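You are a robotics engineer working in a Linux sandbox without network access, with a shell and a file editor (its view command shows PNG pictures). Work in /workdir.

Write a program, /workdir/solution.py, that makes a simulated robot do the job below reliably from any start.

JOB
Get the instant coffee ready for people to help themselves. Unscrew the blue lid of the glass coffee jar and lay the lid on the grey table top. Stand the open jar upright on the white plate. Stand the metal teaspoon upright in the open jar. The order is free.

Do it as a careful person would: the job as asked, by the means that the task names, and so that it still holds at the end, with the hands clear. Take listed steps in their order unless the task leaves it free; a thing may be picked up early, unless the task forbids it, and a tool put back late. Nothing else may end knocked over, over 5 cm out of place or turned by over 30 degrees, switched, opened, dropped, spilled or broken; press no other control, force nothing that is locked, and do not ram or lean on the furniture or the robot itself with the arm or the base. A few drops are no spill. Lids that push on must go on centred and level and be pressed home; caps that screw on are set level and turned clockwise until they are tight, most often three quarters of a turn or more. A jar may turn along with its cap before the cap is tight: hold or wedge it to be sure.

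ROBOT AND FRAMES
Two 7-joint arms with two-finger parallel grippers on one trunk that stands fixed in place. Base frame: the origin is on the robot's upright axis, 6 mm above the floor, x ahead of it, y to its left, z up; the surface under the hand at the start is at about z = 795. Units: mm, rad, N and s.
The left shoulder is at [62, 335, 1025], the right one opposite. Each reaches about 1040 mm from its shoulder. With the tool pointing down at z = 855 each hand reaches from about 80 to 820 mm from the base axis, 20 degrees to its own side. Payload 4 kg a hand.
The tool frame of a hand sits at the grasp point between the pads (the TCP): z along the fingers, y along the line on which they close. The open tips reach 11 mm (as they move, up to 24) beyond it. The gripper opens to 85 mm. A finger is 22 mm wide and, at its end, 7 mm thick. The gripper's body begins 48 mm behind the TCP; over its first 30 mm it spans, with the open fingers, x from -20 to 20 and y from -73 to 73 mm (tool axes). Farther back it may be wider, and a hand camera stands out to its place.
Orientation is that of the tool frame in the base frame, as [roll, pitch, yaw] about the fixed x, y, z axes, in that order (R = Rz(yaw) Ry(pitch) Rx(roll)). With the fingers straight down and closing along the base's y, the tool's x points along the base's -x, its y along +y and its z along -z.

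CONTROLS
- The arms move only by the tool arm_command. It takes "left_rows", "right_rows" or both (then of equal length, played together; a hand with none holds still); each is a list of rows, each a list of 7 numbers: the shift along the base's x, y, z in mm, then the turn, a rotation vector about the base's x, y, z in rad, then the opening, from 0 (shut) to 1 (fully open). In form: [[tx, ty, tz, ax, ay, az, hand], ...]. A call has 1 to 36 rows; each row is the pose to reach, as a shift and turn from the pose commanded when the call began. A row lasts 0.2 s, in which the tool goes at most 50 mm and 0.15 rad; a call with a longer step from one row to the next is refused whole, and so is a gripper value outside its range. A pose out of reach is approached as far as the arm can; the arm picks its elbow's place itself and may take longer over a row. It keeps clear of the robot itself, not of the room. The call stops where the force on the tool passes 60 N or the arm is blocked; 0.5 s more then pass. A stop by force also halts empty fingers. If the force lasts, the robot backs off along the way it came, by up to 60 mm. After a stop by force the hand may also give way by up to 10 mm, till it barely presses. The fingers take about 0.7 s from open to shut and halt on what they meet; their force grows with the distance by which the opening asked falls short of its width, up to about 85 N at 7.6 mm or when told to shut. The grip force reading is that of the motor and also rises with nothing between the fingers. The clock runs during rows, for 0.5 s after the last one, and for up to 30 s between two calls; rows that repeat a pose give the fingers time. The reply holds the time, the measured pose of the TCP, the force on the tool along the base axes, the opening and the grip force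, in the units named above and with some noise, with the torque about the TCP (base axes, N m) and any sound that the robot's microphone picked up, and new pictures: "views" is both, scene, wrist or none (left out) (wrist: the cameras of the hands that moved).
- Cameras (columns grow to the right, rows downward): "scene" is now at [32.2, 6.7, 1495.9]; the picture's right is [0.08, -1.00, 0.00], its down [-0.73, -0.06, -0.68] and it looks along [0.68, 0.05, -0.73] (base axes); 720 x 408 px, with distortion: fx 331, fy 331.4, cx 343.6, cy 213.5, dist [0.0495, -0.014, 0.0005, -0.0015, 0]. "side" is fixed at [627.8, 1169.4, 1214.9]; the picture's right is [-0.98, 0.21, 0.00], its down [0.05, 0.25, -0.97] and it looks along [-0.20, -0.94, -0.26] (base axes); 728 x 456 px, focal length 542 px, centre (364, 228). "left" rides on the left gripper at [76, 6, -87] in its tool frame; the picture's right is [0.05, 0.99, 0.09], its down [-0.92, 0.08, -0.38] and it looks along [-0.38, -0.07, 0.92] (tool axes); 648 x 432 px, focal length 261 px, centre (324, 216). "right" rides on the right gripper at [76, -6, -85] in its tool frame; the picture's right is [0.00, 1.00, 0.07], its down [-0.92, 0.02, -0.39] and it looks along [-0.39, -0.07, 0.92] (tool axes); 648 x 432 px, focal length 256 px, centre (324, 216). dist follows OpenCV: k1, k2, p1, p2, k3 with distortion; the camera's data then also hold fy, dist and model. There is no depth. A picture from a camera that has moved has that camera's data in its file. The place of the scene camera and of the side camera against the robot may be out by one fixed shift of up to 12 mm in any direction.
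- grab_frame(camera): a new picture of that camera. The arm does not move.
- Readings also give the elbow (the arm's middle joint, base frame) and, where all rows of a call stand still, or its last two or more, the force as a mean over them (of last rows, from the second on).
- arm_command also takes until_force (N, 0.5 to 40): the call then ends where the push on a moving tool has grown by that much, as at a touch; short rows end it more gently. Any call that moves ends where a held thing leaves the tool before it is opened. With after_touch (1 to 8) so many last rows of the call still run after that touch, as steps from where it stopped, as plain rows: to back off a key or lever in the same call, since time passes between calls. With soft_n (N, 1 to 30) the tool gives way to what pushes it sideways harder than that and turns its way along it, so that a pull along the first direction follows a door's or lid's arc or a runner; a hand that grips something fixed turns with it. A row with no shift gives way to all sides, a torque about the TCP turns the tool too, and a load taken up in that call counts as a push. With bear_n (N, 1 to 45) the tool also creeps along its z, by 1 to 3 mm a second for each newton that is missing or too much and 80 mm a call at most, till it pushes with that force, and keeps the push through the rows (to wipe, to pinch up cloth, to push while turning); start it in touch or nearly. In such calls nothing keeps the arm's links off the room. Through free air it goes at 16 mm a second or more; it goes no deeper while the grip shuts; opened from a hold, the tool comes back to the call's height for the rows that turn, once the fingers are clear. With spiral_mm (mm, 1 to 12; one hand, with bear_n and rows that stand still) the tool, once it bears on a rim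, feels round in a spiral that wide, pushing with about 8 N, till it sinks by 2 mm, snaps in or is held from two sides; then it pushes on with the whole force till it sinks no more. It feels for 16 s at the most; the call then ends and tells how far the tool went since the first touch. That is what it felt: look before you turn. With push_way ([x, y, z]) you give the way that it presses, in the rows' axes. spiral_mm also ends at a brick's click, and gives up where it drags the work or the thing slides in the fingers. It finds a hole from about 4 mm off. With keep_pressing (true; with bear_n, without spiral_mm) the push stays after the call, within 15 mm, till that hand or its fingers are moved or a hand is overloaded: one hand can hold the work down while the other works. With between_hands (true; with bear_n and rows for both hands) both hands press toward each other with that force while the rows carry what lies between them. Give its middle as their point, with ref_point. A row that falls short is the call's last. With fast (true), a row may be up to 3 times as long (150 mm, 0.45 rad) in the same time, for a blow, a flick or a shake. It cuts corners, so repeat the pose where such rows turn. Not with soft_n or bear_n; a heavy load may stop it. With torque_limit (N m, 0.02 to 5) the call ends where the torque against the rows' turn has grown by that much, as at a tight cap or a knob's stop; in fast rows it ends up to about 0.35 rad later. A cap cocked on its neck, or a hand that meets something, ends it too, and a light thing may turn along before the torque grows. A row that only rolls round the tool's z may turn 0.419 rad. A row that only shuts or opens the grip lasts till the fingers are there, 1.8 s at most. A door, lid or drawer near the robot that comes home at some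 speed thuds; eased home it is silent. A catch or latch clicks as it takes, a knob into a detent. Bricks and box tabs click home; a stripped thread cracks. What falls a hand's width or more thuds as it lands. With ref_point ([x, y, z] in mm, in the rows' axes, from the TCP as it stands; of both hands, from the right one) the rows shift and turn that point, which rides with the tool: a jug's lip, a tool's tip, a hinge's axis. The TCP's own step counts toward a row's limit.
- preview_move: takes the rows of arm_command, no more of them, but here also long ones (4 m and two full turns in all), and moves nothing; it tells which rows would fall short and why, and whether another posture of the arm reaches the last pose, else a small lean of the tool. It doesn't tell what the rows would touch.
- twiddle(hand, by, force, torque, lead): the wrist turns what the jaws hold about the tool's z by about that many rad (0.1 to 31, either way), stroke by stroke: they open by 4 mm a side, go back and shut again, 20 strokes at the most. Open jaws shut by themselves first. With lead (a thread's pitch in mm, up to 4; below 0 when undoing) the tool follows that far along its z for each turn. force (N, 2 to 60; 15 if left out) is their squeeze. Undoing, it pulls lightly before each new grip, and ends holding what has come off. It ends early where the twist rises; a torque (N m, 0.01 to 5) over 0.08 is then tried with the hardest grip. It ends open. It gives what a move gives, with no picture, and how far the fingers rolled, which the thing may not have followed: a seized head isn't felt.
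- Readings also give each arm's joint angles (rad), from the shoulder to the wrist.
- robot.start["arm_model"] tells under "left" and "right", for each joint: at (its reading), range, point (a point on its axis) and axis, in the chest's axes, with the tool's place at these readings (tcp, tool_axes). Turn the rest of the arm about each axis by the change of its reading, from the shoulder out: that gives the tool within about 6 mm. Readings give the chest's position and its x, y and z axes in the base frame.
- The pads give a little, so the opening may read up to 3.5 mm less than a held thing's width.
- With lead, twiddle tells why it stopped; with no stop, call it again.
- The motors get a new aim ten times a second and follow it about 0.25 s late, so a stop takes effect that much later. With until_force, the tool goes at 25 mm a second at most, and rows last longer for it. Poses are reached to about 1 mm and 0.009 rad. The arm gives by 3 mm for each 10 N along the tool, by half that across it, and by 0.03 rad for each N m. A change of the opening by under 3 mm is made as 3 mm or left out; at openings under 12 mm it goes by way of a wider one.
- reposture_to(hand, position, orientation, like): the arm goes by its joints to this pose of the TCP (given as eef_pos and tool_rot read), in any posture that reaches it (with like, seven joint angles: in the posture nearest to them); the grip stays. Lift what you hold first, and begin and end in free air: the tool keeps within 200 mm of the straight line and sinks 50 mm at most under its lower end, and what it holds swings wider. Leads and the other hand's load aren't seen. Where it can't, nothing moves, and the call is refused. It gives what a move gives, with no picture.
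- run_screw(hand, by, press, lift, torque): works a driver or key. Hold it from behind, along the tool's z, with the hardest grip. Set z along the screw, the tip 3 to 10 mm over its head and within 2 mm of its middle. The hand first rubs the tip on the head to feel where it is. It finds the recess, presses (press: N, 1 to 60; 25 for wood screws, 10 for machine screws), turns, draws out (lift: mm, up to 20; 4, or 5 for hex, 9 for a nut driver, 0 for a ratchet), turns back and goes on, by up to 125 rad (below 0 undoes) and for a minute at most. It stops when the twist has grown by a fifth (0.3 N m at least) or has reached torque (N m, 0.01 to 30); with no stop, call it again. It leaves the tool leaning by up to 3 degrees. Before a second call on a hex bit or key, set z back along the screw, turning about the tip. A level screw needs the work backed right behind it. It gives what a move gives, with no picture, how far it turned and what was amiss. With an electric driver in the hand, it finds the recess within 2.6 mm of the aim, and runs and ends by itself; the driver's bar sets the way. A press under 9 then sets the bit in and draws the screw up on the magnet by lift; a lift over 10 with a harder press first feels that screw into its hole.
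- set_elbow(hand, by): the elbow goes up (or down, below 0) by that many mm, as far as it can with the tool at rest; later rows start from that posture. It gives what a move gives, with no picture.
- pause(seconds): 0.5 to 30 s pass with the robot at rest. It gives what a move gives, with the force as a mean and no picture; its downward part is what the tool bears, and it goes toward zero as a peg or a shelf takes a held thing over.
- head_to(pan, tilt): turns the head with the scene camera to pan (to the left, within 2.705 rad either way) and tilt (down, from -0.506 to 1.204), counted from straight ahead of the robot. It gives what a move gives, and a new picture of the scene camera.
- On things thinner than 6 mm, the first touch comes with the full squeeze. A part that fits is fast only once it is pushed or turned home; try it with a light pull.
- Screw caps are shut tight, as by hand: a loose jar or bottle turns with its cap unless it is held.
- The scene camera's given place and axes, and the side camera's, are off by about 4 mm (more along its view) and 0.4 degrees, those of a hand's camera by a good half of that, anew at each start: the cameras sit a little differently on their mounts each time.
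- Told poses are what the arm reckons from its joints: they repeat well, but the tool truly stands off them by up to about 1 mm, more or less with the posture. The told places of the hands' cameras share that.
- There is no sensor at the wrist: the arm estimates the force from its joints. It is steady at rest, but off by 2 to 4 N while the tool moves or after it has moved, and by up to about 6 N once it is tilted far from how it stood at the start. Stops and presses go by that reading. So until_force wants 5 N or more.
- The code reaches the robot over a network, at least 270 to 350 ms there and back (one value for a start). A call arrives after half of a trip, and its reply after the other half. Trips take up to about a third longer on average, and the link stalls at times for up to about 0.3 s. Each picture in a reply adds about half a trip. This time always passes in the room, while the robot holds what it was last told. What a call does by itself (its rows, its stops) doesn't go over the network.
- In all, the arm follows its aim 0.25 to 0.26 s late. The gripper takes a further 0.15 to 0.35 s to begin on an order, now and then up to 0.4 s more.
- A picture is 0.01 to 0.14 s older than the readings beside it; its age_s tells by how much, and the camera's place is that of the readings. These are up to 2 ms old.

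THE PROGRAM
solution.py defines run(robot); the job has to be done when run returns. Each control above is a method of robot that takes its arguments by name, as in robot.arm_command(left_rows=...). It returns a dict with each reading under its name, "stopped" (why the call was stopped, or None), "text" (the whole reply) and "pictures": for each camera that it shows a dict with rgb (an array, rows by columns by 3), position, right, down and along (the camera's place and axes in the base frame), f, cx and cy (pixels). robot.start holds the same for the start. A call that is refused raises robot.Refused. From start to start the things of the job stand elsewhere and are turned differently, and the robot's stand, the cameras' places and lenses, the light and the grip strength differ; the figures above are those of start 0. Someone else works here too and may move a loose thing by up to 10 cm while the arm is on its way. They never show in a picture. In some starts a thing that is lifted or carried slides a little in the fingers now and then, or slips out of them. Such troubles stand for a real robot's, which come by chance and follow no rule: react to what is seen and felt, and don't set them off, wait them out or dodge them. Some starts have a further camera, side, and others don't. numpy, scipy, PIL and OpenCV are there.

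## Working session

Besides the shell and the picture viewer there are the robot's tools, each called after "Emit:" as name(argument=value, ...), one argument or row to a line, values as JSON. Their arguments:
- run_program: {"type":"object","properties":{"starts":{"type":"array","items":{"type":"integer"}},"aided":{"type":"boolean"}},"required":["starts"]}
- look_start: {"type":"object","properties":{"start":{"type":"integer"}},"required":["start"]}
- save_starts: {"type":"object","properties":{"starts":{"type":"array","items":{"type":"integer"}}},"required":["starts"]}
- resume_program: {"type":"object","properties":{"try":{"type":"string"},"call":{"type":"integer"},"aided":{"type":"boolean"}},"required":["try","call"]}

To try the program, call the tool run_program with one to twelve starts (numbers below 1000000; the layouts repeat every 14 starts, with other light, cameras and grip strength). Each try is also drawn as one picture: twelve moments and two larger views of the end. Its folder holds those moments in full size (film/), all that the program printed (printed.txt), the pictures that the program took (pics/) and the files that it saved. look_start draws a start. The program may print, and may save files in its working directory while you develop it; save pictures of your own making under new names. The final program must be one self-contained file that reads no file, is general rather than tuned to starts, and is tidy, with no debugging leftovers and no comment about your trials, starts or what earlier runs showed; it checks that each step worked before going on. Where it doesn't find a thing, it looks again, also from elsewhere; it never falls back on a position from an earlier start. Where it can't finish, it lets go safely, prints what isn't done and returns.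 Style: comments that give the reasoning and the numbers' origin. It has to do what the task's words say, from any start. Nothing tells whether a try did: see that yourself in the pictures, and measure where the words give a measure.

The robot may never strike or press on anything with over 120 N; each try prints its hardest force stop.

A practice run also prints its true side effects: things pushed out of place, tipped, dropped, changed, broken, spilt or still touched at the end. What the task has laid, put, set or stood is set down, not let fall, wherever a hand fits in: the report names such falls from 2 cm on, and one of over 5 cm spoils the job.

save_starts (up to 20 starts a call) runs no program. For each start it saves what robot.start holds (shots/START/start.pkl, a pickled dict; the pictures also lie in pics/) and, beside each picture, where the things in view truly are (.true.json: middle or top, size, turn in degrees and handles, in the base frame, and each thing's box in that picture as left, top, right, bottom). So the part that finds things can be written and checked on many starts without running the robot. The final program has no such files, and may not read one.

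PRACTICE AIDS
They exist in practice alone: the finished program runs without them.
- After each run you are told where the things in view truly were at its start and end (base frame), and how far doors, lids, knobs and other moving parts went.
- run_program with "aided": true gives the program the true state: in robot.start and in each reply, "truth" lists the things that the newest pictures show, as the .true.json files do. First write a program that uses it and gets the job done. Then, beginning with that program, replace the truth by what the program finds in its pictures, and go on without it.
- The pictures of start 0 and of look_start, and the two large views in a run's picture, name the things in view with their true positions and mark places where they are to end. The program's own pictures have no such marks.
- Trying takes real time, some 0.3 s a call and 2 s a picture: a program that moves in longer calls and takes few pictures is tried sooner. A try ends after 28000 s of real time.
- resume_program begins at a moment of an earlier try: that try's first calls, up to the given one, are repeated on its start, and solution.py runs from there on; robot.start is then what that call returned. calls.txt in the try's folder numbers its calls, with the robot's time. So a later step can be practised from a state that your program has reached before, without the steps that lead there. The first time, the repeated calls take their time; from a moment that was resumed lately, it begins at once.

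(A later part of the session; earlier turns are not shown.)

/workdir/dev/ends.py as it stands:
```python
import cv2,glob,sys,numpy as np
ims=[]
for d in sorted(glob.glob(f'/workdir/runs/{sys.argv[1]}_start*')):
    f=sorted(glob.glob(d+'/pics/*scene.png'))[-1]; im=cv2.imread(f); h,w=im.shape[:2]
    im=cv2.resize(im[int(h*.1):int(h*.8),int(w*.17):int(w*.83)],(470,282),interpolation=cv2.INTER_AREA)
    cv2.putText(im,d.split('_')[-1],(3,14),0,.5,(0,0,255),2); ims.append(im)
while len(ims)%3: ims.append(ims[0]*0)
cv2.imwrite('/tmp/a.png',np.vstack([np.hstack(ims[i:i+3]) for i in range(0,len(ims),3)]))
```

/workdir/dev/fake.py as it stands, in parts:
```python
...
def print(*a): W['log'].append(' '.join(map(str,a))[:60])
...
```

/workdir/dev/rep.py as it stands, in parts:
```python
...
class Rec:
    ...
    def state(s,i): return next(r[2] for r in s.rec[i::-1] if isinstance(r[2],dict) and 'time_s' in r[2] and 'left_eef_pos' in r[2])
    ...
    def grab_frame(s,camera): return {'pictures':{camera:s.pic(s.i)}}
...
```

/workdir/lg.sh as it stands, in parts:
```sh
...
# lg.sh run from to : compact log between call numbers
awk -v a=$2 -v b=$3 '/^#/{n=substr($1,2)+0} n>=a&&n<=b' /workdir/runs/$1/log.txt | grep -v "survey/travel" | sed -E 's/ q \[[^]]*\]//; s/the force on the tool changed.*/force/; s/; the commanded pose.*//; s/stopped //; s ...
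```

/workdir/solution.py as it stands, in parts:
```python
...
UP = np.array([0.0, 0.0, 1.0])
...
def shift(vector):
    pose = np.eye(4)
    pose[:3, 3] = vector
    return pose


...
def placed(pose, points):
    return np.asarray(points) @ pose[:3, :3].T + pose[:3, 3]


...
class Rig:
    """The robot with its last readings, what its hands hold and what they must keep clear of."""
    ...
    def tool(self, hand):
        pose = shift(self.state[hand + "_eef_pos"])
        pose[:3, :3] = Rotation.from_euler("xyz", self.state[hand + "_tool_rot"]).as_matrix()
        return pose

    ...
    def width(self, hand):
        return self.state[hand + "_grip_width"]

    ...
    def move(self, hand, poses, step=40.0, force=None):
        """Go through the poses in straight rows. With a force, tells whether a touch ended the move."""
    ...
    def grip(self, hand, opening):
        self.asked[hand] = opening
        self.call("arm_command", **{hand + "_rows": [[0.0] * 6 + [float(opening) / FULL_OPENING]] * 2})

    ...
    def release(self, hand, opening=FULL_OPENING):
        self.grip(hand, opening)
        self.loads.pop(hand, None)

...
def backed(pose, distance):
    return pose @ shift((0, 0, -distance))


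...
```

```bash
cd /workdir && grep -n "TRUTH side plate\|TRUTH coffee\|plan_jar\|SURVEY\|CLOSE\|left the tool" runs/031_start55/log.txt | cut -c1-260; python dev/ends.py 031
```

```text
27:SURVEY z 801.17 jar [685.2 -78.5 801.2] err [1.2 1.5 0.2]; lid [685.2 -78.5 942.2] err [1.2 1.5 0.2]; plate [720.  378.  801.2] err [3.  3.  0.2]; spoon [ 604.3 -204.8  801.2] err [1.3 0.2 0.2] dyaw 1; mug [ 721.5 -350.   801.2] err [ 4.5 16.   0.2] dyaw 0;
28:plan_jar left -1.18 ([610.   20.  801.2] [720.  378.  807.2])
35:CLOSE jar [684.  -78.5 801.2] err [0.  1.5 0.2]
39:CLOSE jar [684.  -79.  801.2] err [0.  1.  0.2]
43:   TRUTH coffee jar (683.00 -80.00 921.00) -59.00 0
46:   TRUTH coffee jar (610.00 20.00 922.00) -68.00 0
49:   TRUTH coffee jar (610.00 19.00 883.00) -68.00 0
54:CLOSE lid [609.8  20.5 942.2] err [-0.2  0.5  0.2]
78:   TRUTH coffee jar (610.00 19.00 921.00) -67.00 1
80:   TRUTH coffee jar (720.00 378.00 926.00) -18.00 7
85:CLOSE plate [718.  374.  801.2] err [ 1.  -1.   0.2]
87:   TRUTH coffee jar (721.00 378.00 892.00) -18.00 6
89:   TRUTH coffee jar (710.00 384.00 889.00) -18.00 0
91:   TRUTH coffee jar (633.00 434.00 894.00) -18.00 14
92:   TRUTH side plate (673.00 405.00 811.00) 166.00 0
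123:SURVEY z 801.17 jar [642.  432.  807.2] err [10.   0.   4.2]; lid [ 706.8 -201.5  801.2] err [2.8 0.5 0.2]; plate [676.  408.  801.2] err [3.  3.  0.2]; spoon [ 604.4 -204.6  801.2] err [1.4 0.4 0.2] dyaw 0; mug [ 721.5 -350.   801.2] err [ 4.5 16.   0.2] 
124:plan_jar left -0.63 ([676.  408.  807.2])
130:CLOSE jar [627.5 435.  807.2] err [-4.5  3.   4.2]
135:CLOSE jar [623.  436.  807.2] err [-9.   4.   4.2]
139:   TRUTH coffee jar (632.00 430.00 931.00) -18.00 13
141:   TRUTH coffee jar (685.00 402.00 931.00) -18.00 13
146:CLOSE plate [672.  408.  801.2] err [-1.   3.   0.2]
148:   TRUTH coffee jar (685.00 402.00 893.00) -18.00 13
150:   TRUTH coffee jar (669.00 407.00 889.00) -26.00 0
181:SURVEY z 801.17 jar [671.  408.  807.2] err [ 2.   1.  -0.8]; lid [ 706.8 -201.5  801.2] err [2.8 0.5 0.2]; plate [676.  406.  801.2] err [3.  1.  0.2]; spoon [ 604.3 -204.8  801.2] err [1.3 0.2 0.2] dyaw 1; mug [ 721.5 -350.   801.2] err [ 4.5 16.   0.2] 
185:CLOSE spoon [ 603.  -203.6  801.2] err [-0.   1.4  0.2] dyaw 0
195:#126 t364 serve_spoon/pick_spoon/move R [ 599.2 -211.8  907.9] F [ 0.5  1.4 -1.2] w 0.00 50.60 q [ 0.2  0.7 -0.1  1.3  0.   1.1  1.2] STOP stopped in row 5 (right hand): the held thing left the tool; the commanded pose is now the measured one
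223:SURVEY z 801.17 jar [671.5 408.5 807.2] err [ 2.5  1.5 -0.8]; lid [ 706.2 -201.5  801.7] err [2.2 0.5 0.7]; plate [676.  406.  801.2] err [3.  1.  0.2]; spoon [ 595.5 -258.6  801.2] err [1.5 0.4 1.2] dyaw -1; mug [ 721.  -350.   801.2] err [ 4.  16.   0.2]
227:CLOSE spoon [ 593.4 -259.4  801.2] err [-0.6 -0.4  1.2] dyaw -1
257:CLOSE jar [672.8 408.2 807.2] err [ 3.8  1.2 -0.8]
264:CLOSE jar [671.4 408.1 807.2] err [ 2.4  1.1 -0.8]
298:SURVEY z 801.17 jar [674.  404.  807.2] err [ 5.  -3.  -0.8]; lid [ 706.8 -201.5  801.2] err [2.8 0.5 0.2]; plate [676.  406.  801.2] err [3.  1.  0.2]; spoon None; mug [ 721.5 -350.   801.2] err [ 4.5 16.   0.2] dyaw 0;
```

View /tmp/a.png

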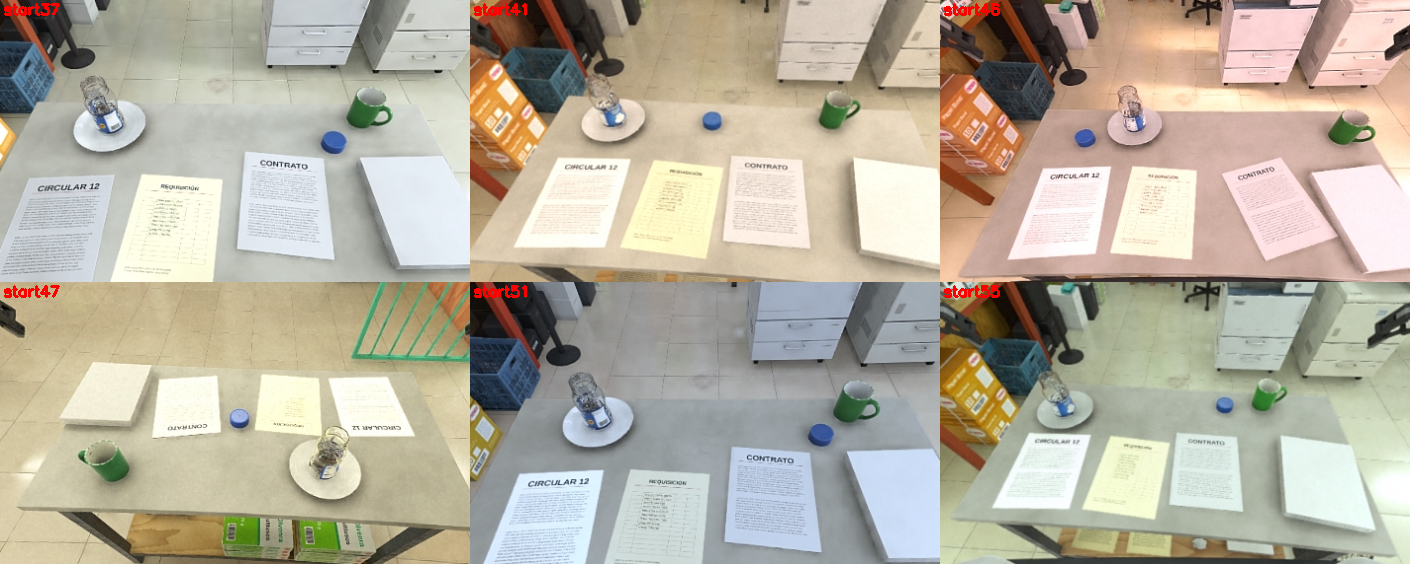

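```bash
cd /workdir && sed -n 34,96p runs/031_start55/log.txt | grep -v "^lid\|^jar\|^rim" | sed -E 's/ q \[[^]]*\]//; s/the force on the tool changed.*/force/; s/  +/ /g' | cut -c1-200; ls runs/031_start55/pics | head -40 | tr '\n' ' '; ls runs/031_start55/film
```

```text
CLOSE jar [684. -78.5 801.2] err [0. 1.5 0.2]
#25 t78 serve_jar/take_jar/move L [658.1 -15.4 878.2] F [0.4 1.4 0. ] w 85.10 0.00 
#26 grab_frame {'camera': 'left'}
CLOSE jar [684. -79. 801.2] err [0. 1. 0.2]
#27 t82 serve_jar/take_jar/move L [682.6 -75.9 867.1] F [ 2.3 0.7 -1.2] w 85.10 0.10 
#28 t85 take_jar/take/grip L [682.5 -75.5 866.6] F [1.4 1.6 1.3] w 73.90 63.30 
#29 t86 serve_jar/carry_jar/move L [682.2 -75.5 904.5] F [-1.2 0.7 -5.6] w 73.90 63.10 
 TRUTH coffee jar (683.00 -80.00 921.00) -59.00 0
 TRUTH lid (684.00 -80.00 993.00) -45.00 0
#30 t89 serve_jar/carry_jar/move L [609.1 24.2 905. ] F [ 2.1 1. -6. ] w 73.90 63.00 
 TRUTH coffee jar (610.00 20.00 922.00) -68.00 0
 TRUTH lid (610.00 20.00 994.00) -54.00 0
#31 t94 set_jar_down/feel/move L [609.4 23.5 866.5] F [ 1.5 0. -4. ] w 73.90 63.50 STOP stopped in row 23 (left hand): force
 TRUTH coffee jar (610.00 19.00 883.00) -68.00 0
 TRUTH lid (610.00 19.00 955.00) -54.00 0
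#32 t98 unscrew/close_in/travel R [ 609.8 22. 1036.6] F [-0.7 0.4 1.6] w 85.10 0.10 
#33 grab_frame {'camera': 'right'}
CLOSE lid [609.8 20.5 942.2] err [-0.2 0.5 0.2]
#34 t100 serve_jar/unscrew/move R [610.1 19.2 997.2] F [-0.8 1.6 1. ] w 85.10 0.00 
#35 t102 serve_jar/unscrew/move R [609.5 20.8 966. ] F [1.4 0.5 1.8] w 85.10 0.00 
#36 t128 serve_jar/unscrew R [609.2 19. 975.6] F [ 0.5 2.1 -0.7] w 65.60 63.70 STOP it has come off its thread and is still held
 TRUTH lid (611.00 19.00 964.00) -74.00 1
#37 t130 unscrew/take/grip R [609.3 18.9 975.6] F [ 0.5 2.1 -0.7] w 65.60 63.30 
#38 t132 serve_jar/unscrew/move R [608.7 19.2 995.2] F [ 0.7 2.4 -1.6] w 65.60 62.40 
 TRUTH lid (611.00 19.00 983.00) -71.00 1
#39 t133 serve_jar/unscrew/move R [ 609.2 18.9 1020.8] F [-0.4 0.8 -0.7] w 65.60 61.80 
 TRUTH lid (612.00 19.00 1009.00) -71.00 1
#40 t148 serve_jar/lay_lid/travel R [ 706.5 -204.9 1030.6] F [1.2 1.5 0.7] w 64.80 57.50 
 TRUTH lid (709.00 -202.00 1006.00) -2.00 2
#41 t150 serve_jar/lay_lid/move R [ 705.7 -205.5 871. ] F [0.8 1.6 1. ] w 64.80 56.90 
 TRUTH lid (707.00 -203.00 846.00) -2.00 0
#42 t155 serve_jar/lay_lid/move R [ 706.1 -206.1 839.3] F [0.3 0.1 0.6] w 64.80 56.40 STOP stopped in row 20 (right hand): force
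 TRUTH lid (708.00 -203.00 814.00) -2.00 0
#43 t156 leave_lid/release/grip R [ 705.2 -206.2 839.3] F [0.4 0.2 0.5] w 85.10 0.00 
 TRUTH lid (704.00 -202.00 814.00) -2.00 0
#44 t158 lay_lid/leave_lid/move R [ 706.1 -206.3 884.4] F [ 0.5 2.4 -0.3] w 85.10 0.10 
#45 grab_frame {'camera': 'right'}
#46 t159 lay_lid/leave_lid/move R [ 706.6 -205.9 909.5] F [-0.6 1.8 1.8] w 85.10 0.10 
#47 t168 jar_to_plate/carry_jar/travel R [ 490.7 -449.3 1194.9] F [2.6 2.5 1.1] w 85.10 0.00 
#48 t169 jar_to_plate/carry_jar/move L [609.7 23.1 904.2] F [-0.4 0. -5.9] w 73.60 60.40 
 TRUTH coffee jar (610.00 19.00 921.00) -67.00 1
#49 t175 jar_to_plate/carry_jar/move L [716.8 380.9 909.9] F [ 1.4 -0.1 -5.6] w 72.00 52.10 
 TRUTH coffee jar (720.00 378.00 926.00) -18.00 7
#50 t177 jar_to_plate/watch/travel R [ 618.6 -288.4 1179.1] F [-0.1 2.3 0.2] w 85.10 0.10 
#51 t180 jar_to_plate/watch/travel R [ 588. 223.4 1085.9] F [2. 2.4 0. ] w 85.10 0.10 
#52 grab_frame {'camera': 'right'}
CLOSE plate [718. 374. 801.2] err [ 1. -1. 0.2]
#53 t186 set_jar_down/feel/move L [717.5 380.7 875.9] F [ 3.1 1.4 -2.9] w 72.00 52.50 STOP stopped in row 21 (left hand): force
 TRUTH coffee jar (721.00 378.00 892.00) -18.00 6
#54 t188 serve_jar/release/grip L [717.1 381.4 877.7] F [1.6 2.5 1.4] w 85.10 0.10 
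 TRUTH coffee jar (710.00 384.00 889.00) -18.00 0
#55 t190 serve_jar/move L [642.8 429.5 890.9] F [ 1.2 -0.7 -2.6] w 85.10 0.00 
 TRUTH coffee jar (633.00 434.00 894.00) -18.00 14
 TRUTH side plate (673.00 405.00 811.00) 166.00 0
#56 t193 clear_hands/travel R [ 617.8 -289.5 1179.9] F [1.3 1.4 1.2] w 85.10 0.10 
#57 t195 clear_hands/travel R [ 490.1 -449.4 1195.4] F [1.9 3.3 0.3] w 85.10 0.10 
#58 t197 clear_hands/travel L [ 653.1 436.2 1084. ] F [-1.5 0.2 0.8] w 85.10 0.00 
#59 t200 clear_hands/travel L [ 709.5 633.9 1148.3] F [-1.5 1.5 0.1] w 85.10 0.00 
000_left.json 000_left.png 000_right.json 000_right.png 000_scene.json 000_scene.png 000_side.json 000_side.png 001_scene.json 001_scene.png 009_left.json 009_left.png 010_right.json 010_right.png 014_left.json 014_left.png 015_right.json 015_right.png 019_left.json 019_left.png 020_right.json 020_right.png 024_left.json 024_left.png 025_right.json 025_right.png 026_scene.json 026_scene.png 032_left.json 032_left.png 034_left.json 034_left.png 044_right.json 044_right.png 060_right.json 060_right.png 069_right.json 069_right.png 084_left.json 084_left.png 00_0s.png
01_25s.png
02_47s.png
03_82s.png
04_128s.png
05_177s.png
06_225s.png
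07_284s.png
08_335s.png
09_398s.png
10_471s.png
11_538s.png
```

```bash
cd /workdir && sed -n 60,80p runs/031_start55/calls.txt | cut -c1-200; cat dev/resume.py; cat mont.py; python - <<'EOF'
import cv2,numpy as np
a=cv2.imread('/workdir/runs/031_start55/pics/069_right.png'); b=cv2.imread('/workdir/runs/031_start55/film/05_177s.png'); print(a.shape,b.shape)
b=cv2.resize(b,(int(b.shape[1]*a.shape[0]/b.shape[0]),a.shape[0]))
cv2.imwrite('/tmp/a.png',np.hstack([a,b]))
EOF
```

```text
60 204.6 s reposture_to
61 207.3 s reposture_to
62 211.8 s reposture_to
63 216.3 s reposture_to
64 216.6 s grab_frame
65 217.1 s grab_frame
66 219.4 s reposture_to
67 221.6 s reposture_to
68 221.9 s grab_frame
69 222.4 s grab_frame
70 225.0 s reposture_to
71 228.1 s reposture_to
72 228.4 s grab_frame
73 228.9 s grab_frame
74 231.9 s reposture_to
75 234.9 s reposture_to
76 235.2 s grab_frame
77 235.7 s grab_frame
78 236.6 s grab_frame
79 249.1 s reposture_to
80 253.4 s reposture_to

Scene.lid_on_table=lambda self:True
import sys
from PIL import Image, ImageDraw
# mont.py out cols scale files...
out,cols,sc=sys.argv[1],int(sys.argv[2]),float(sys.argv[3]); fs=sys.argv[4:]
ims=[Image.open(f).convert('RGB') for f in fs]
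w=int(max(i.width for i in ims)*sc); h=int(max(i.height for i in ims)*sc)
W=Image.new('RGB',(w*cols,h*((len(ims)+cols-1)//cols)))
for k,(i,f) in enumerate(zip(ims,fs)):
    i=i.resize((int(i.width*sc),int(i.height*sc)),Image.LANCZOS); ImageDraw.Draw(i).text((3,3),'/'.join(f.split('/')[-3:]),fill=(255,255,0),stroke_width=1,stroke_fill=(0,0,0))
    W.paste(i,(w*(k%cols),h*(k//cols)))
W.save(out)
(432, 648, 3) (400, 640, 3)
```

View /tmp/a.png

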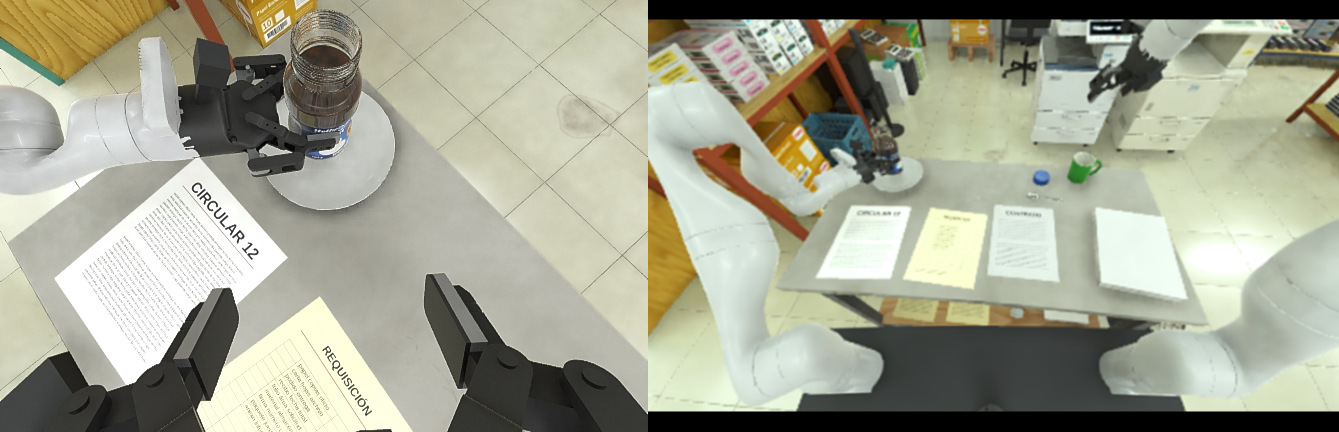

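```bash
cd /workdir; sed -n 46,58p runs/031_start55/calls.txt; cat > dev/exp_drag.py <<'EOF'

def _real_run(robot):
    rig = Rig(robot)
    def tr(tag):
        o = robot.grab_frame(camera='right')
        print(tag, [(t['name'], t['centre'], t.get('tilt')) for t in o['truth'] if t['name'] in ('coffee jar', 'side plate')], rig.tool('left')[:3, 3], rig.width('left'), rig.state['left_ft_force'])
    rig.asked['left'] = 0
    tr('held'); robot.grab_frame(camera='left')
    rig.release('left')
    tr('open'); robot.grab_frame(camera='left')
    for i in range(4):
        rig.move('left', [backed(rig.tool('left'), 15)], 15.0)
        tr('back %d' % i); robot.grab_frame(camera='left')
EOF
cat src/p[0-9]*.py dev/wrap.py dev/exp_drag.py > solution.py
```

```text
46 159.4 s arm_command
47 167.5 s reposture_to
48 169.1 s arm_command
49 174.9 s arm_command
50 177.0 s reposture_to
51 180.2 s reposture_to
52 180.5 s grab_frame
53 186.0 s arm_command
54 187.6 s arm_command
55 189.6 s arm_command
56 192.7 s reposture_to
57 194.7 s reposture_to
58 196.7 s reposture_to
```

Emit:
resume_program(
  try="031_start55",
  call=53,
  aided=true,
)

```text
start 55: the program ran to its end; ended at 198 s after 17 calls; force stops 0; side effects: none; picture: runs/032_start55/film.png
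truly, at the start (base frame, mm): coffee jar middle [684.0, -80.0, 883.0], turned -60.0 degrees; sorting table top top [513.0, 0.0, 801.0], turned -94.0 degrees; side plate middle [717.0, 375.0, 811.0], turned 169.0 degrees; teaspoon middle [603.0, -205.0, 808.0], turned 82.0 degrees; lid middle [684.0, -80.0, 955.0], turned -46.0 degrees; original contract middle [422.0, -108.0, 803.0], turned -95.0 degrees; requisition form middle [404.0, 139.0, 802.0], its own corners [[282.0, 266.0, 802.0], [250.0, 53.0, 802.0], [526.0, 12.0, 802.0], [558.0, 225.0, 802.0]], 100% lying open; blank paper block middle [380.0, -446.0, 816.0], turned -101.0 degrees
truly, at the end (base frame, mm): coffee jar middle [713.0, 382.0, 889.0], turned -19.0 degrees; sorting table top top [513.0, 0.0, 801.0], turned -94.0 degrees; side plate middle [717.0, 375.0, 811.0], turned 169.0 degrees; teaspoon middle [603.0, -205.0, 808.0], turned 82.0 degrees; circular middle [425.0, 408.0, 802.0], its own corners [[288.0, 520.0, 802.0], [283.0, 304.0, 802.0], [562.0, 297.0, 802.0], [567.0, 512.0, 802.0]], 100% lying open; requisition form middle [404.0, 139.0, 802.0], its own corners [[282.0, 266.0, 802.0], [250.0, 53.0, 802.0], [526.0, 12.0, 802.0], [558.0, 225.0, 802.0]], 100% lying open
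held [('coffee jar', [721.0, 378.0, 892.0], 6), ('side plate', [717.0, 375.0, 811.0], 0)] [717.4 380.9 875.8] 72.0 [3.1, 1.4, -2.9]
open [('coffee jar', [713.0, 382.0, 889.0], 0), ('side plate', [717.0, 375.0, 811.0], 0)] [716.7 380.9 876.2] 85.1 [1.4, 0.8, -1.3]
back 0 [('coffee jar', [713.0, 382.0, 889.0], 0), ('side plate', [717.0, 375.0, 811.0], 0)] [704.7 388.2 878.5] 85.1 [1.3, 0.3, 0.4]
back 1 [('coffee jar', [713.0, 382.0, 889.0], 0), ('side plate', [717.0, 375.0, 811.0], 0)] [692.2 396.4 880.5] 85.1 [-0.7, 1.1, 0.5]
back 2 [('coffee jar', [713.0, 382.0, 889.0], 0), ('side plate', [717.0, 375.0, 811.0], 0)] [679.6 404.4 883.4] 85.1 [1.0, 2.2, -2.4]
back 3 [('coffee jar', [713.0, 382.0, 889.0], 0), ('side plate', [717.0, 375.0, 811.0], 0)] [667.3 413.  885.9] 85.1 [0.4, -0.7, -1.4]
calls 17 real 24 cpu 0
```

```bash
cd /workdir && cat > dev/exp_drag.py <<'EOF'

def _real_run(robot):
    rig = Rig(robot)
    def tr(tag):
        o = robot.grab_frame(camera='right')
        print(tag, [(t['name'], t['centre'], t.get('tilt')) for t in o['truth'] if t['name'] in ('coffee jar', 'side plate')], rig.tool('left')[:3, 3], rig.width('left'), rig.state['left_ft_force'], rig.state['left_moment'])
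    tr('open'); robot.grab_frame(camera='left')
    for i in range(4):
        rig.move('left', [backed(rig.tool('left'), 8)], 15.0)
        tr('back %d' % i); robot.grab_frame(camera='left')
EOF
cat src/p[0-9]*.py dev/wrap.py dev/exp_drag.py > solution.py
```

```text
(no output)
```

Emit:
resume_program(
  try="031_start55",
  call=54,
  aided=true,
)

```text
start 55: the program ran to its end; ended at 197 s after 14 calls; force stops 0; side effects: coffee jar is still touched; picture: runs/033_start55/film.png
truly, at the start (base frame, mm): coffee jar middle [684.0, -80.0, 883.0], turned -60.0 degrees; sorting table top top [513.0, 0.0, 801.0], turned -94.0 degrees; side plate middle [717.0, 375.0, 811.0], turned 169.0 degrees; teaspoon middle [603.0, -205.0, 808.0], turned 82.0 degrees; lid middle [684.0, -80.0, 955.0], turned -46.0 degrees; original contract middle [422.0, -108.0, 803.0], turned -95.0 degrees; requisition form middle [404.0, 139.0, 802.0], its own corners [[282.0, 266.0, 802.0], [250.0, 53.0, 802.0], [526.0, 12.0, 802.0], [558.0, 225.0, 802.0]], 100% lying open; blank paper block middle [380.0, -446.0, 816.0], turned -101.0 degrees
truly, at the end (base frame, mm): coffee jar middle [683.0, 400.0, 890.0], turned -18.0 degrees; sorting table top top [513.0, 0.0, 801.0], turned -94.0 degrees; side plate middle [714.0, 378.0, 811.0], turned 169.0 degrees; teaspoon middle [603.0, -205.0, 808.0], turned 82.0 degrees; circular middle [425.0, 408.0, 802.0], its own corners [[288.0, 520.0, 802.0], [283.0, 304.0, 802.0], [562.0, 297.0, 802.0], [567.0, 512.0, 802.0]], 100% lying open; requisition form middle [404.0, 139.0, 802.0], its own corners [[282.0, 266.0, 802.0], [250.0, 53.0, 802.0], [526.0, 12.0, 802.0], [558.0, 225.0, 802.0]], 100%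 lying open
open [('coffee jar', [710.0, 384.0, 889.0], 0), ('side plate', [717.0, 375.0, 811.0], 0)] [717.1 381.4 877.6] 85.1 [1.6, 2.5, 1.4] [0.19, -0.09, -0.28]
back 0 [('coffee jar', [703.0, 387.0, 889.0], 0), ('side plate', [717.0, 375.0, 811.0], 0)] [710.1 384.  877.6] 85.1 [1.9, -0.9, -0.2] [0.37, -0.22, -0.12]
back 1 [('coffee jar', [697.0, 392.0, 889.0], 0), ('side plate', [717.0, 375.0, 811.0], 0)] [703.7 390.2 877.7] 85.1 [0.7, 0.6, -2.5] [0.29, -0.26, -0.17]
back 2 [('coffee jar', [690.0, 396.0, 890.0], 2), ('side plate', [717.0, 375.0, 811.0], 0)] [696.8 393.2 879.6] 85.1 [2.3, 0.9, -2.2] [0.3, -0.05, -0.47]
back 3 [('coffee jar', [683.0, 400.0, 890.0], 3), ('side plate', [714.0, 378.0, 811.0], 0)] [690.4 397.1 881.3] 85.1 [2.3, 1.7, -2.7] [0.27, -0.14, -0.47]
calls 14 real 22 cpu 0
```

```bash
cd /workdir && ls runs/033_start55/pics | tr '\n' ' '; ls runs/032_start55/pics | tr '\n' ' '; python - <<'EOF'
import cv2,numpy as np,glob
R=sorted(glob.glob('/workdir/runs/033_start55/pics/*_right.png')); L=sorted(glob.glob('/workdir/runs/033_start55/pics/*_left.png'))
R2=sorted(glob.glob('/workdir/runs/032_start55/pics/*_right.png')); L2=sorted(glob.glob('/workdir/runs/032_start55/pics/*_left.png'))
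def c(f): return cv2.resize(cv2.imread(f)[0:216,150:474],None,fx=2,fy=2,interpolation=cv2.INTER_CUBIC)
cv2.imwrite('/tmp/a.png',np.vstack([np.hstack([c(R[-5]),cv2.imread(L[-5])]),np.hstack([c(R[-1]),cv2.imread(L[-1])]),np.hstack([c(R2[-5]),cv2.imread(L2[-5])])]))
EOF
```

```text
074_right.json 074_right.png 075_left.json 075_left.png 077_right.json 077_right.png 078_left.json 078_left.png 081_right.json 081_right.png 082_left.json 082_left.png 084_right.json 084_right.png 085_left.json 085_left.png 087_right.json 087_right.png 088_left.json 088_left.png 072_right.json 072_right.png 073_left.json 073_left.png 076_right.json 076_right.png 077_left.json 077_left.png 079_right.json 079_right.png 080_left.json 080_left.png 082_right.json 082_right.png 083_left.json 083_left.png 085_right.json 085_right.png 086_left.json 086_left.png 089_right.json 089_right.png 090_left.json 090_left.png 
```

View /tmp/a.png

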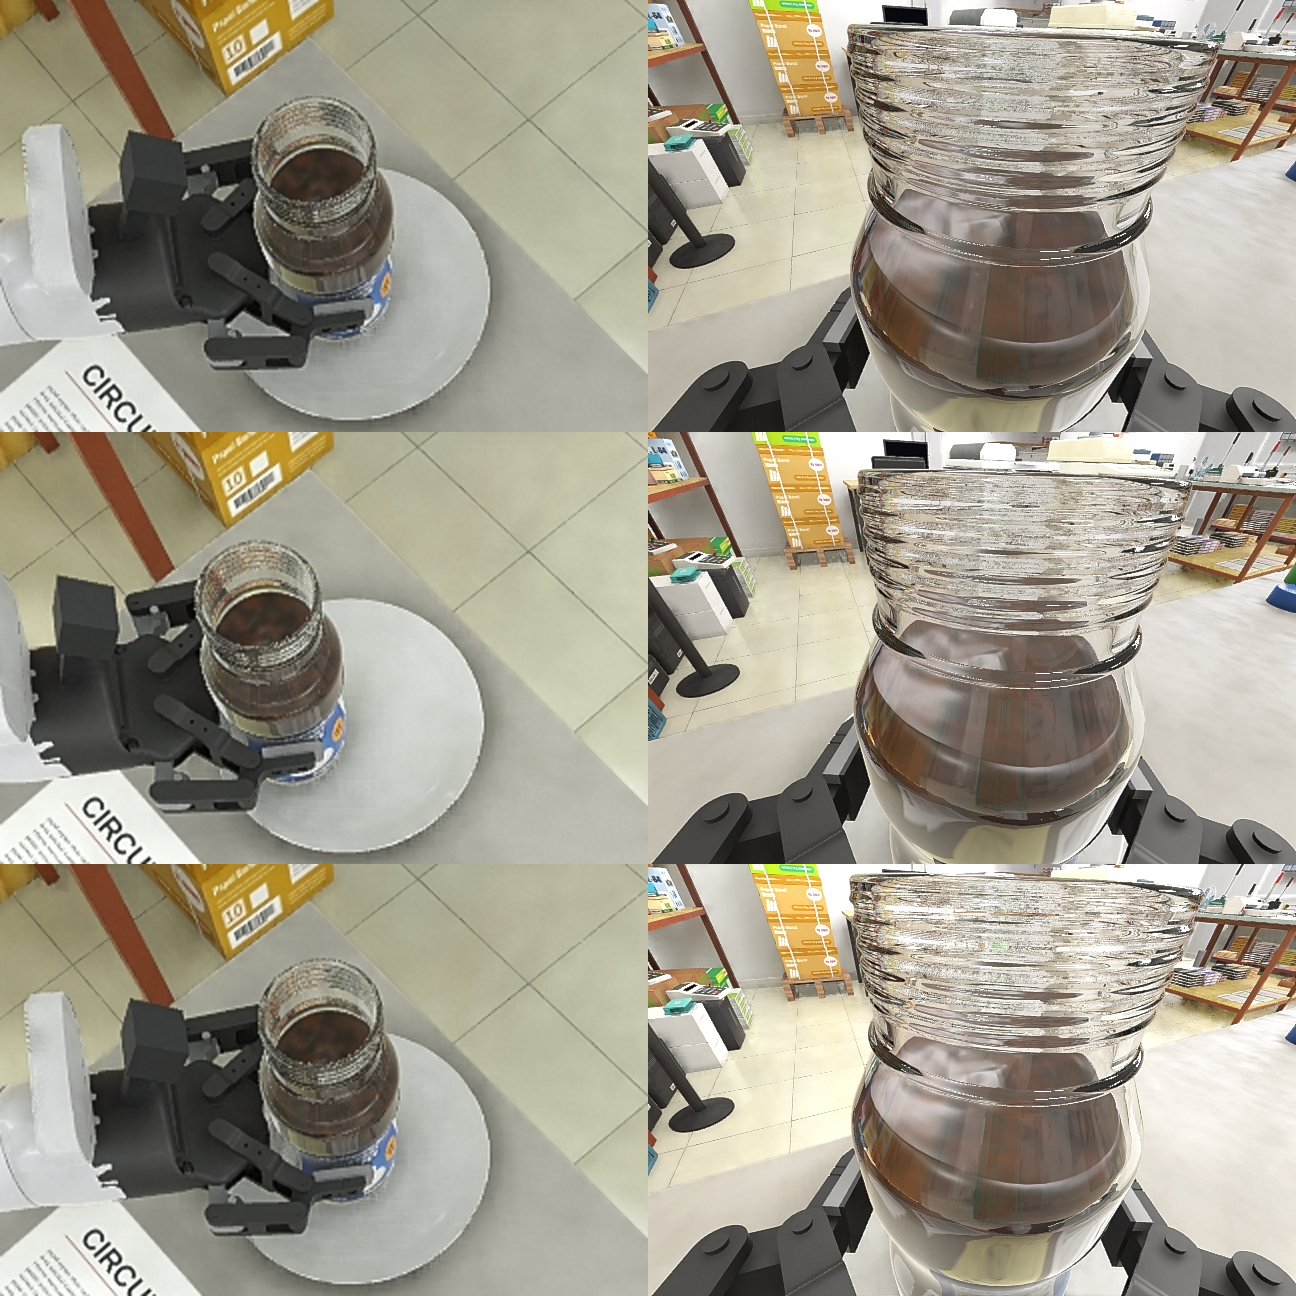

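```bash
cd /workdir && cat > dev/exp_drag.py <<'EOF'

def _real_run(robot):
    rig = Rig(robot); h = 'left'
    def tr(tag):
        o = robot.grab_frame(camera='right')
        j = [t for t in o['truth'] if t['name'] == 'coffee jar'][0]
        print(tag, j['centre'], j['tilt'], 'in tool', placed(np.linalg.inv(rig.tool(h)), j['centre']), rig.width(h), rig.state['left_ft_force'], rig.state['left_grasp_force'])
    home = rig.tool(h)
    def test(tag):
        rig.move(h, [backed(rig.tool(h), 10)], 15.0); tr(tag + ' back')
        rig.move(h, [home], 15.0); tr(tag + ' home')
    tr('open')
    for mode in MODES:
        if mode == 'regrip':
            rig.grip(h, 0); tr('shut'); rig.release(h); tr('open')
        if mode == 'down':
            rig.move(h, [shift(-6 * UP) @ home], 3.0); tr('down'); rig.move(h, [home], 3.0)
        if mode == 'up':
            rig.move(h, [shift(8 * UP) @ home], 3.0); tr('up'); rig.move(h, [home], 3.0)
        test(mode)
MODES = ['down']
EOF
cat src/p[0-9]*.py dev/wrap.py dev/exp_drag.py > solution.py
```

```text
(no output)
```

Emit:
resume_program(
  try="031_start55",
  call=54,
  aided=true,
)

```text
start 55: the program ran to its end; ended at 194 s after 8 calls; force stops 0; side effects: the hand isn't clear of coffee jar; picture: runs/034_start55/film.png
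truly, at the start (base frame, mm): coffee jar middle [684.0, -80.0, 883.0], turned -60.0 degrees; sorting table top top [513.0, 0.0, 801.0], turned -94.0 degrees; side plate middle [717.0, 375.0, 811.0], turned 169.0 degrees; teaspoon middle [603.0, -205.0, 808.0], turned 82.0 degrees; lid middle [684.0, -80.0, 955.0], turned -46.0 degrees; original contract middle [422.0, -108.0, 803.0], turned -95.0 degrees; requisition form middle [404.0, 139.0, 802.0], its own corners [[282.0, 266.0, 802.0], [250.0, 53.0, 802.0], [526.0, 12.0, 802.0], [558.0, 225.0, 802.0]], 100% lying open; blank paper block middle [380.0, -446.0, 816.0], turned -101.0 degrees
truly, at the end (base frame, mm): coffee jar middle [710.0, 384.0, 889.0], turned -18.0 degrees; sorting table top top [513.0, 0.0, 801.0], turned -94.0 degrees; side plate middle [717.0, 375.0, 811.0], turned 169.0 degrees; teaspoon middle [603.0, -205.0, 808.0], turned 82.0 degrees; circular middle [425.0, 408.0, 802.0], its own corners [[288.0, 520.0, 802.0], [283.0, 304.0, 802.0], [562.0, 297.0, 802.0], [567.0, 512.0, 802.0]], 100% lying open; requisition form middle [404.0, 139.0, 802.0], its own corners [[282.0, 266.0, 802.0], [250.0, 53.0, 802.0], [526.0, 12.0, 802.0], [558.0, 225.0, 802.0]], 100% lying open
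open [710.0, 384.0, 889.0] 0 in tool [10.   1.8 -9.2] 85.1 [1.6, 2.5, 1.4] 0.2
down [710.0, 384.0, 889.0] 0 in tool [10.   1.9 -9.3] 85.1 [-1.7, 2.8, 10.2] 0.1
down back [710.0, 384.0, 889.0] 0 in tool [17.1  1.  -0.8] 85.1 [1.4, 0.5, 0.5] 0.0
down home [710.0, 384.0, 889.0] 0 in tool [10.7  1.5 -8.7] 85.1 [1.8, 0.9, 1.0] 0.0
calls 8 real 11 cpu 0
```

```bash
cd /workdir && echo "MODES = ['regrip']" >> solution.py
```

```text
(no output)
```

Emit:
resume_program(
  try="031_start55",
  call=54,
  aided=true,
)

```text
start 55: the program ran to its end; ended at 196 s after 9 calls; force stops 0; side effects: the hand isn't clear of coffee jar; picture: runs/035_start55/film.png
truly, at the start (base frame, mm): coffee jar middle [684.0, -80.0, 883.0], turned -60.0 degrees; sorting table top top [513.0, 0.0, 801.0], turned -94.0 degrees; side plate middle [717.0, 375.0, 811.0], turned 169.0 degrees; teaspoon middle [603.0, -205.0, 808.0], turned 82.0 degrees; lid middle [684.0, -80.0, 955.0], turned -46.0 degrees; original contract middle [422.0, -108.0, 803.0], turned -95.0 degrees; requisition form middle [404.0, 139.0, 802.0], its own corners [[282.0, 266.0, 802.0], [250.0, 53.0, 802.0], [526.0, 12.0, 802.0], [558.0, 225.0, 802.0]], 100% lying open; blank paper block middle [380.0, -446.0, 816.0], turned -101.0 degrees
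truly, at the end (base frame, mm): coffee jar middle [711.0, 384.0, 889.0], turned -18.0 degrees; sorting table top top [513.0, 0.0, 801.0], turned -94.0 degrees; side plate middle [717.0, 375.0, 811.0], turned 169.0 degrees; teaspoon middle [603.0, -205.0, 808.0], turned 82.0 degrees; circular middle [425.0, 408.0, 802.0], its own corners [[288.0, 520.0, 802.0], [283.0, 304.0, 802.0], [562.0, 297.0, 802.0], [567.0, 512.0, 802.0]], 100% lying open; requisition form middle [404.0, 139.0, 802.0], its own corners [[282.0, 266.0, 802.0], [250.0, 53.0, 802.0], [526.0, 12.0, 802.0], [558.0, 225.0, 802.0]], 100% lying open
open [710.0, 384.0, 889.0] 0 in tool [10.   1.8 -9.2] 85.1 [1.6, 2.5, 1.4] 0.2
shut [712.0, 384.0, 889.0] 0 in tool [10.3  0.  -7.6] 74.4 [0.1, 2.4, 1.5] 64.5
open [711.0, 384.0, 889.0] 0 in tool [11.9  0.4 -9. ] 85.1 [0.4, 1.1, 0.7] 0.0
regrip back [711.0, 384.0, 889.0] 0 in tool [11.1  0.3  0.8] 85.1 [-0.1, 1.2, -2.1] 0.0
regrip home [711.0, 384.0, 889.0] 0 in tool [11.4  0.7 -8.2] 85.1 [1.6, 1.7, -1.0] 0.0
calls 9 real 17 cpu 0
```

```bash
cd /workdir && echo "MODES = ['up']" >> solution.py
```

```text
(no output)
```

Emit:
resume_program(
  try="031_start55",
  call=54,
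  aided=true,
)

```text
start 55: the program ran to its end; ended at 194 s after 8 calls; force stops 0; side effects: coffee jar is still touched; picture: runs/036_start55/film.png
truly, at the start (base frame, mm): coffee jar middle [684.0, -80.0, 883.0], turned -60.0 degrees; sorting table top top [513.0, 0.0, 801.0], turned -94.0 degrees; side plate middle [717.0, 375.0, 811.0], turned 169.0 degrees; teaspoon middle [603.0, -205.0, 808.0], turned 82.0 degrees; lid middle [684.0, -80.0, 955.0], turned -46.0 degrees; original contract middle [422.0, -108.0, 803.0], turned -95.0 degrees; requisition form middle [404.0, 139.0, 802.0], its own corners [[282.0, 266.0, 802.0], [250.0, 53.0, 802.0], [526.0, 12.0, 802.0], [558.0, 225.0, 802.0]], 100% lying open; blank paper block middle [380.0, -446.0, 816.0], turned -101.0 degrees
truly, at the end (base frame, mm): coffee jar middle [710.0, 384.0, 889.0], turned -18.0 degrees; sorting table top top [513.0, 0.0, 801.0], turned -94.0 degrees; side plate middle [717.0, 375.0, 811.0], turned 169.0 degrees; teaspoon middle [603.0, -205.0, 808.0], turned 82.0 degrees; circular middle [425.0, 408.0, 802.0], its own corners [[288.0, 520.0, 802.0], [283.0, 304.0, 802.0], [562.0, 297.0, 802.0], [567.0, 512.0, 802.0]], 100% lying open; requisition form middle [404.0, 139.0, 802.0], its own corners [[282.0, 266.0, 802.0], [250.0, 53.0, 802.0], [526.0, 12.0, 802.0], [558.0, 225.0, 802.0]], 100% lying open
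open [710.0, 384.0, 889.0] 0 in tool [10.   1.8 -9.2] 85.1 [1.6, 2.5, 1.4] 0.2
up [709.0, 383.0, 891.0] 5 in tool [ 6.6  1.8 -9.1] 85.1 [2.4, 1.0, -4.4] 0.1
up back [702.0, 390.0, 890.0] 2 in tool [ 8.8  1.4 -8.9] 85.1 [0.6, 0.8, -2.3] 0.0
up home [710.0, 384.0, 889.0] 0 in tool [10.1  1.8 -9.1] 85.1 [0.4, 2.5, -0.4] 0.0
calls 8 real 16 cpu 0
```

```bash
cd /workdir && cat > dev/exp_drag.py <<'EOF'

def _real_run(robot):
    rig = Rig(robot); h = 'left'
    def tr(tag):
        o = robot.grab_frame(camera='right'); robot.grab_frame(camera='left')
        j = [t for t in o['truth'] if t['name'] == 'coffee jar'][0]
        print(tag, j['centre'], j['tilt'], j['yaw'], 'in tool', placed(np.linalg.inv(rig.tool(h)), j['centre']), rig.width(h), rig.state['left_ft_force'], rig.state['left_moment'])
    home = rig.tool(h)
    tr('open')
    for y in (8, -8, 0):
        rig.move(h, [home @ shift((0, y, 0))], 4.0); tr('y %d' % y)
    rig.move(h, [shift(10 * UP) @ home], 3.0); tr('up')
EOF
cat src/p[0-9]*.py dev/wrap.py dev/exp_drag.py > solution.py
```

```text
(no output)
```

Emit:
resume_program(
  try="031_start55",
  call=54,
  aided=true,
)

```text
start 55: the program ran to its end; ended at 199 s after 14 calls; force stops 0; side effects: the hand isn't clear of coffee jar; picture: runs/037_start55/film.png
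truly, at the start (base frame, mm): coffee jar middle [684.0, -80.0, 883.0], turned -60.0 degrees; sorting table top top [513.0, 0.0, 801.0], turned -94.0 degrees; side plate middle [717.0, 375.0, 811.0], turned 169.0 degrees; teaspoon middle [603.0, -205.0, 808.0], turned 82.0 degrees; lid middle [684.0, -80.0, 955.0], turned -46.0 degrees; original contract middle [422.0, -108.0, 803.0], turned -95.0 degrees; requisition form middle [404.0, 139.0, 802.0], its own corners [[282.0, 266.0, 802.0], [250.0, 53.0, 802.0], [526.0, 12.0, 802.0], [558.0, 225.0, 802.0]], 100% lying open; blank paper block middle [380.0, -446.0, 816.0], turned -101.0 degrees
truly, at the end (base frame, mm): coffee jar middle [709.0, 382.0, 889.0], turned -18.0 degrees; sorting table top top [513.0, 0.0, 801.0], turned -94.0 degrees; side plate middle [717.0, 375.0, 811.0], turned 169.0 degrees; teaspoon middle [603.0, -205.0, 808.0], turned 82.0 degrees; circular middle [425.0, 408.0, 802.0], its own corners [[288.0, 520.0, 802.0], [283.0, 304.0, 802.0], [562.0, 297.0, 802.0], [567.0, 512.0, 802.0]], 100% lying open; requisition form middle [404.0, 139.0, 802.0], its own corners [[282.0, 266.0, 802.0], [250.0, 53.0, 802.0], [526.0, 12.0, 802.0], [558.0, 225.0, 802.0]], 100% lying open
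open [710.0, 384.0, 889.0] 0 -18.0 in tool [10.   1.8 -9.2] 85.1 [1.6, 2.5, 1.4] [0.19, -0.09, -0.28]
y 8 [706.0, 377.0, 889.0] 0 -18.0 in tool [10.1  1.9 -8.8] 85.1 [0.2, 2.2, 2.2] [0.29, -0.04, -0.1]
y -8 [714.0, 389.0, 889.0] 0 -18.0 in tool [ 9.8  1.8 -9.5] 85.1 [-2.0, -0.9, 3.9] [0.38, -0.12, 0.08]
y 0 [710.0, 386.0, 889.0] 0 -18.0 in tool [ 9.8  2.1 -9. ] 85.1 [1.0, 2.6, 3.4] [0.51, -0.09, -0.29]
up [709.0, 382.0, 889.0] 0 -18.0 in tool [ 1.8  2.2 -7.7] 85.1 [0.7, 0.7, -0.5] [0.21, -0.06, -0.27]
calls 14 real 27 cpu 0
```

```bash
cd /workdir && python - <<'EOF'
import cv2,numpy as np,glob
d=sorted(glob.glob('/workdir/runs/*_start55'))[-1]
R=sorted(glob.glob(d+'/pics/*_right.png')); L=sorted(glob.glob(d+'/pics/*_left.png'))
def c(f): return cv2.resize(cv2.imread(f)[0:216,150:474],None,fx=2,fy=2,interpolation=cv2.INTER_CUBIC)
cv2.imwrite('/tmp/a.png',np.hstack([c(R[-1]),cv2.imread(L[-1])]))
EOF
```

```text
(no output)
```

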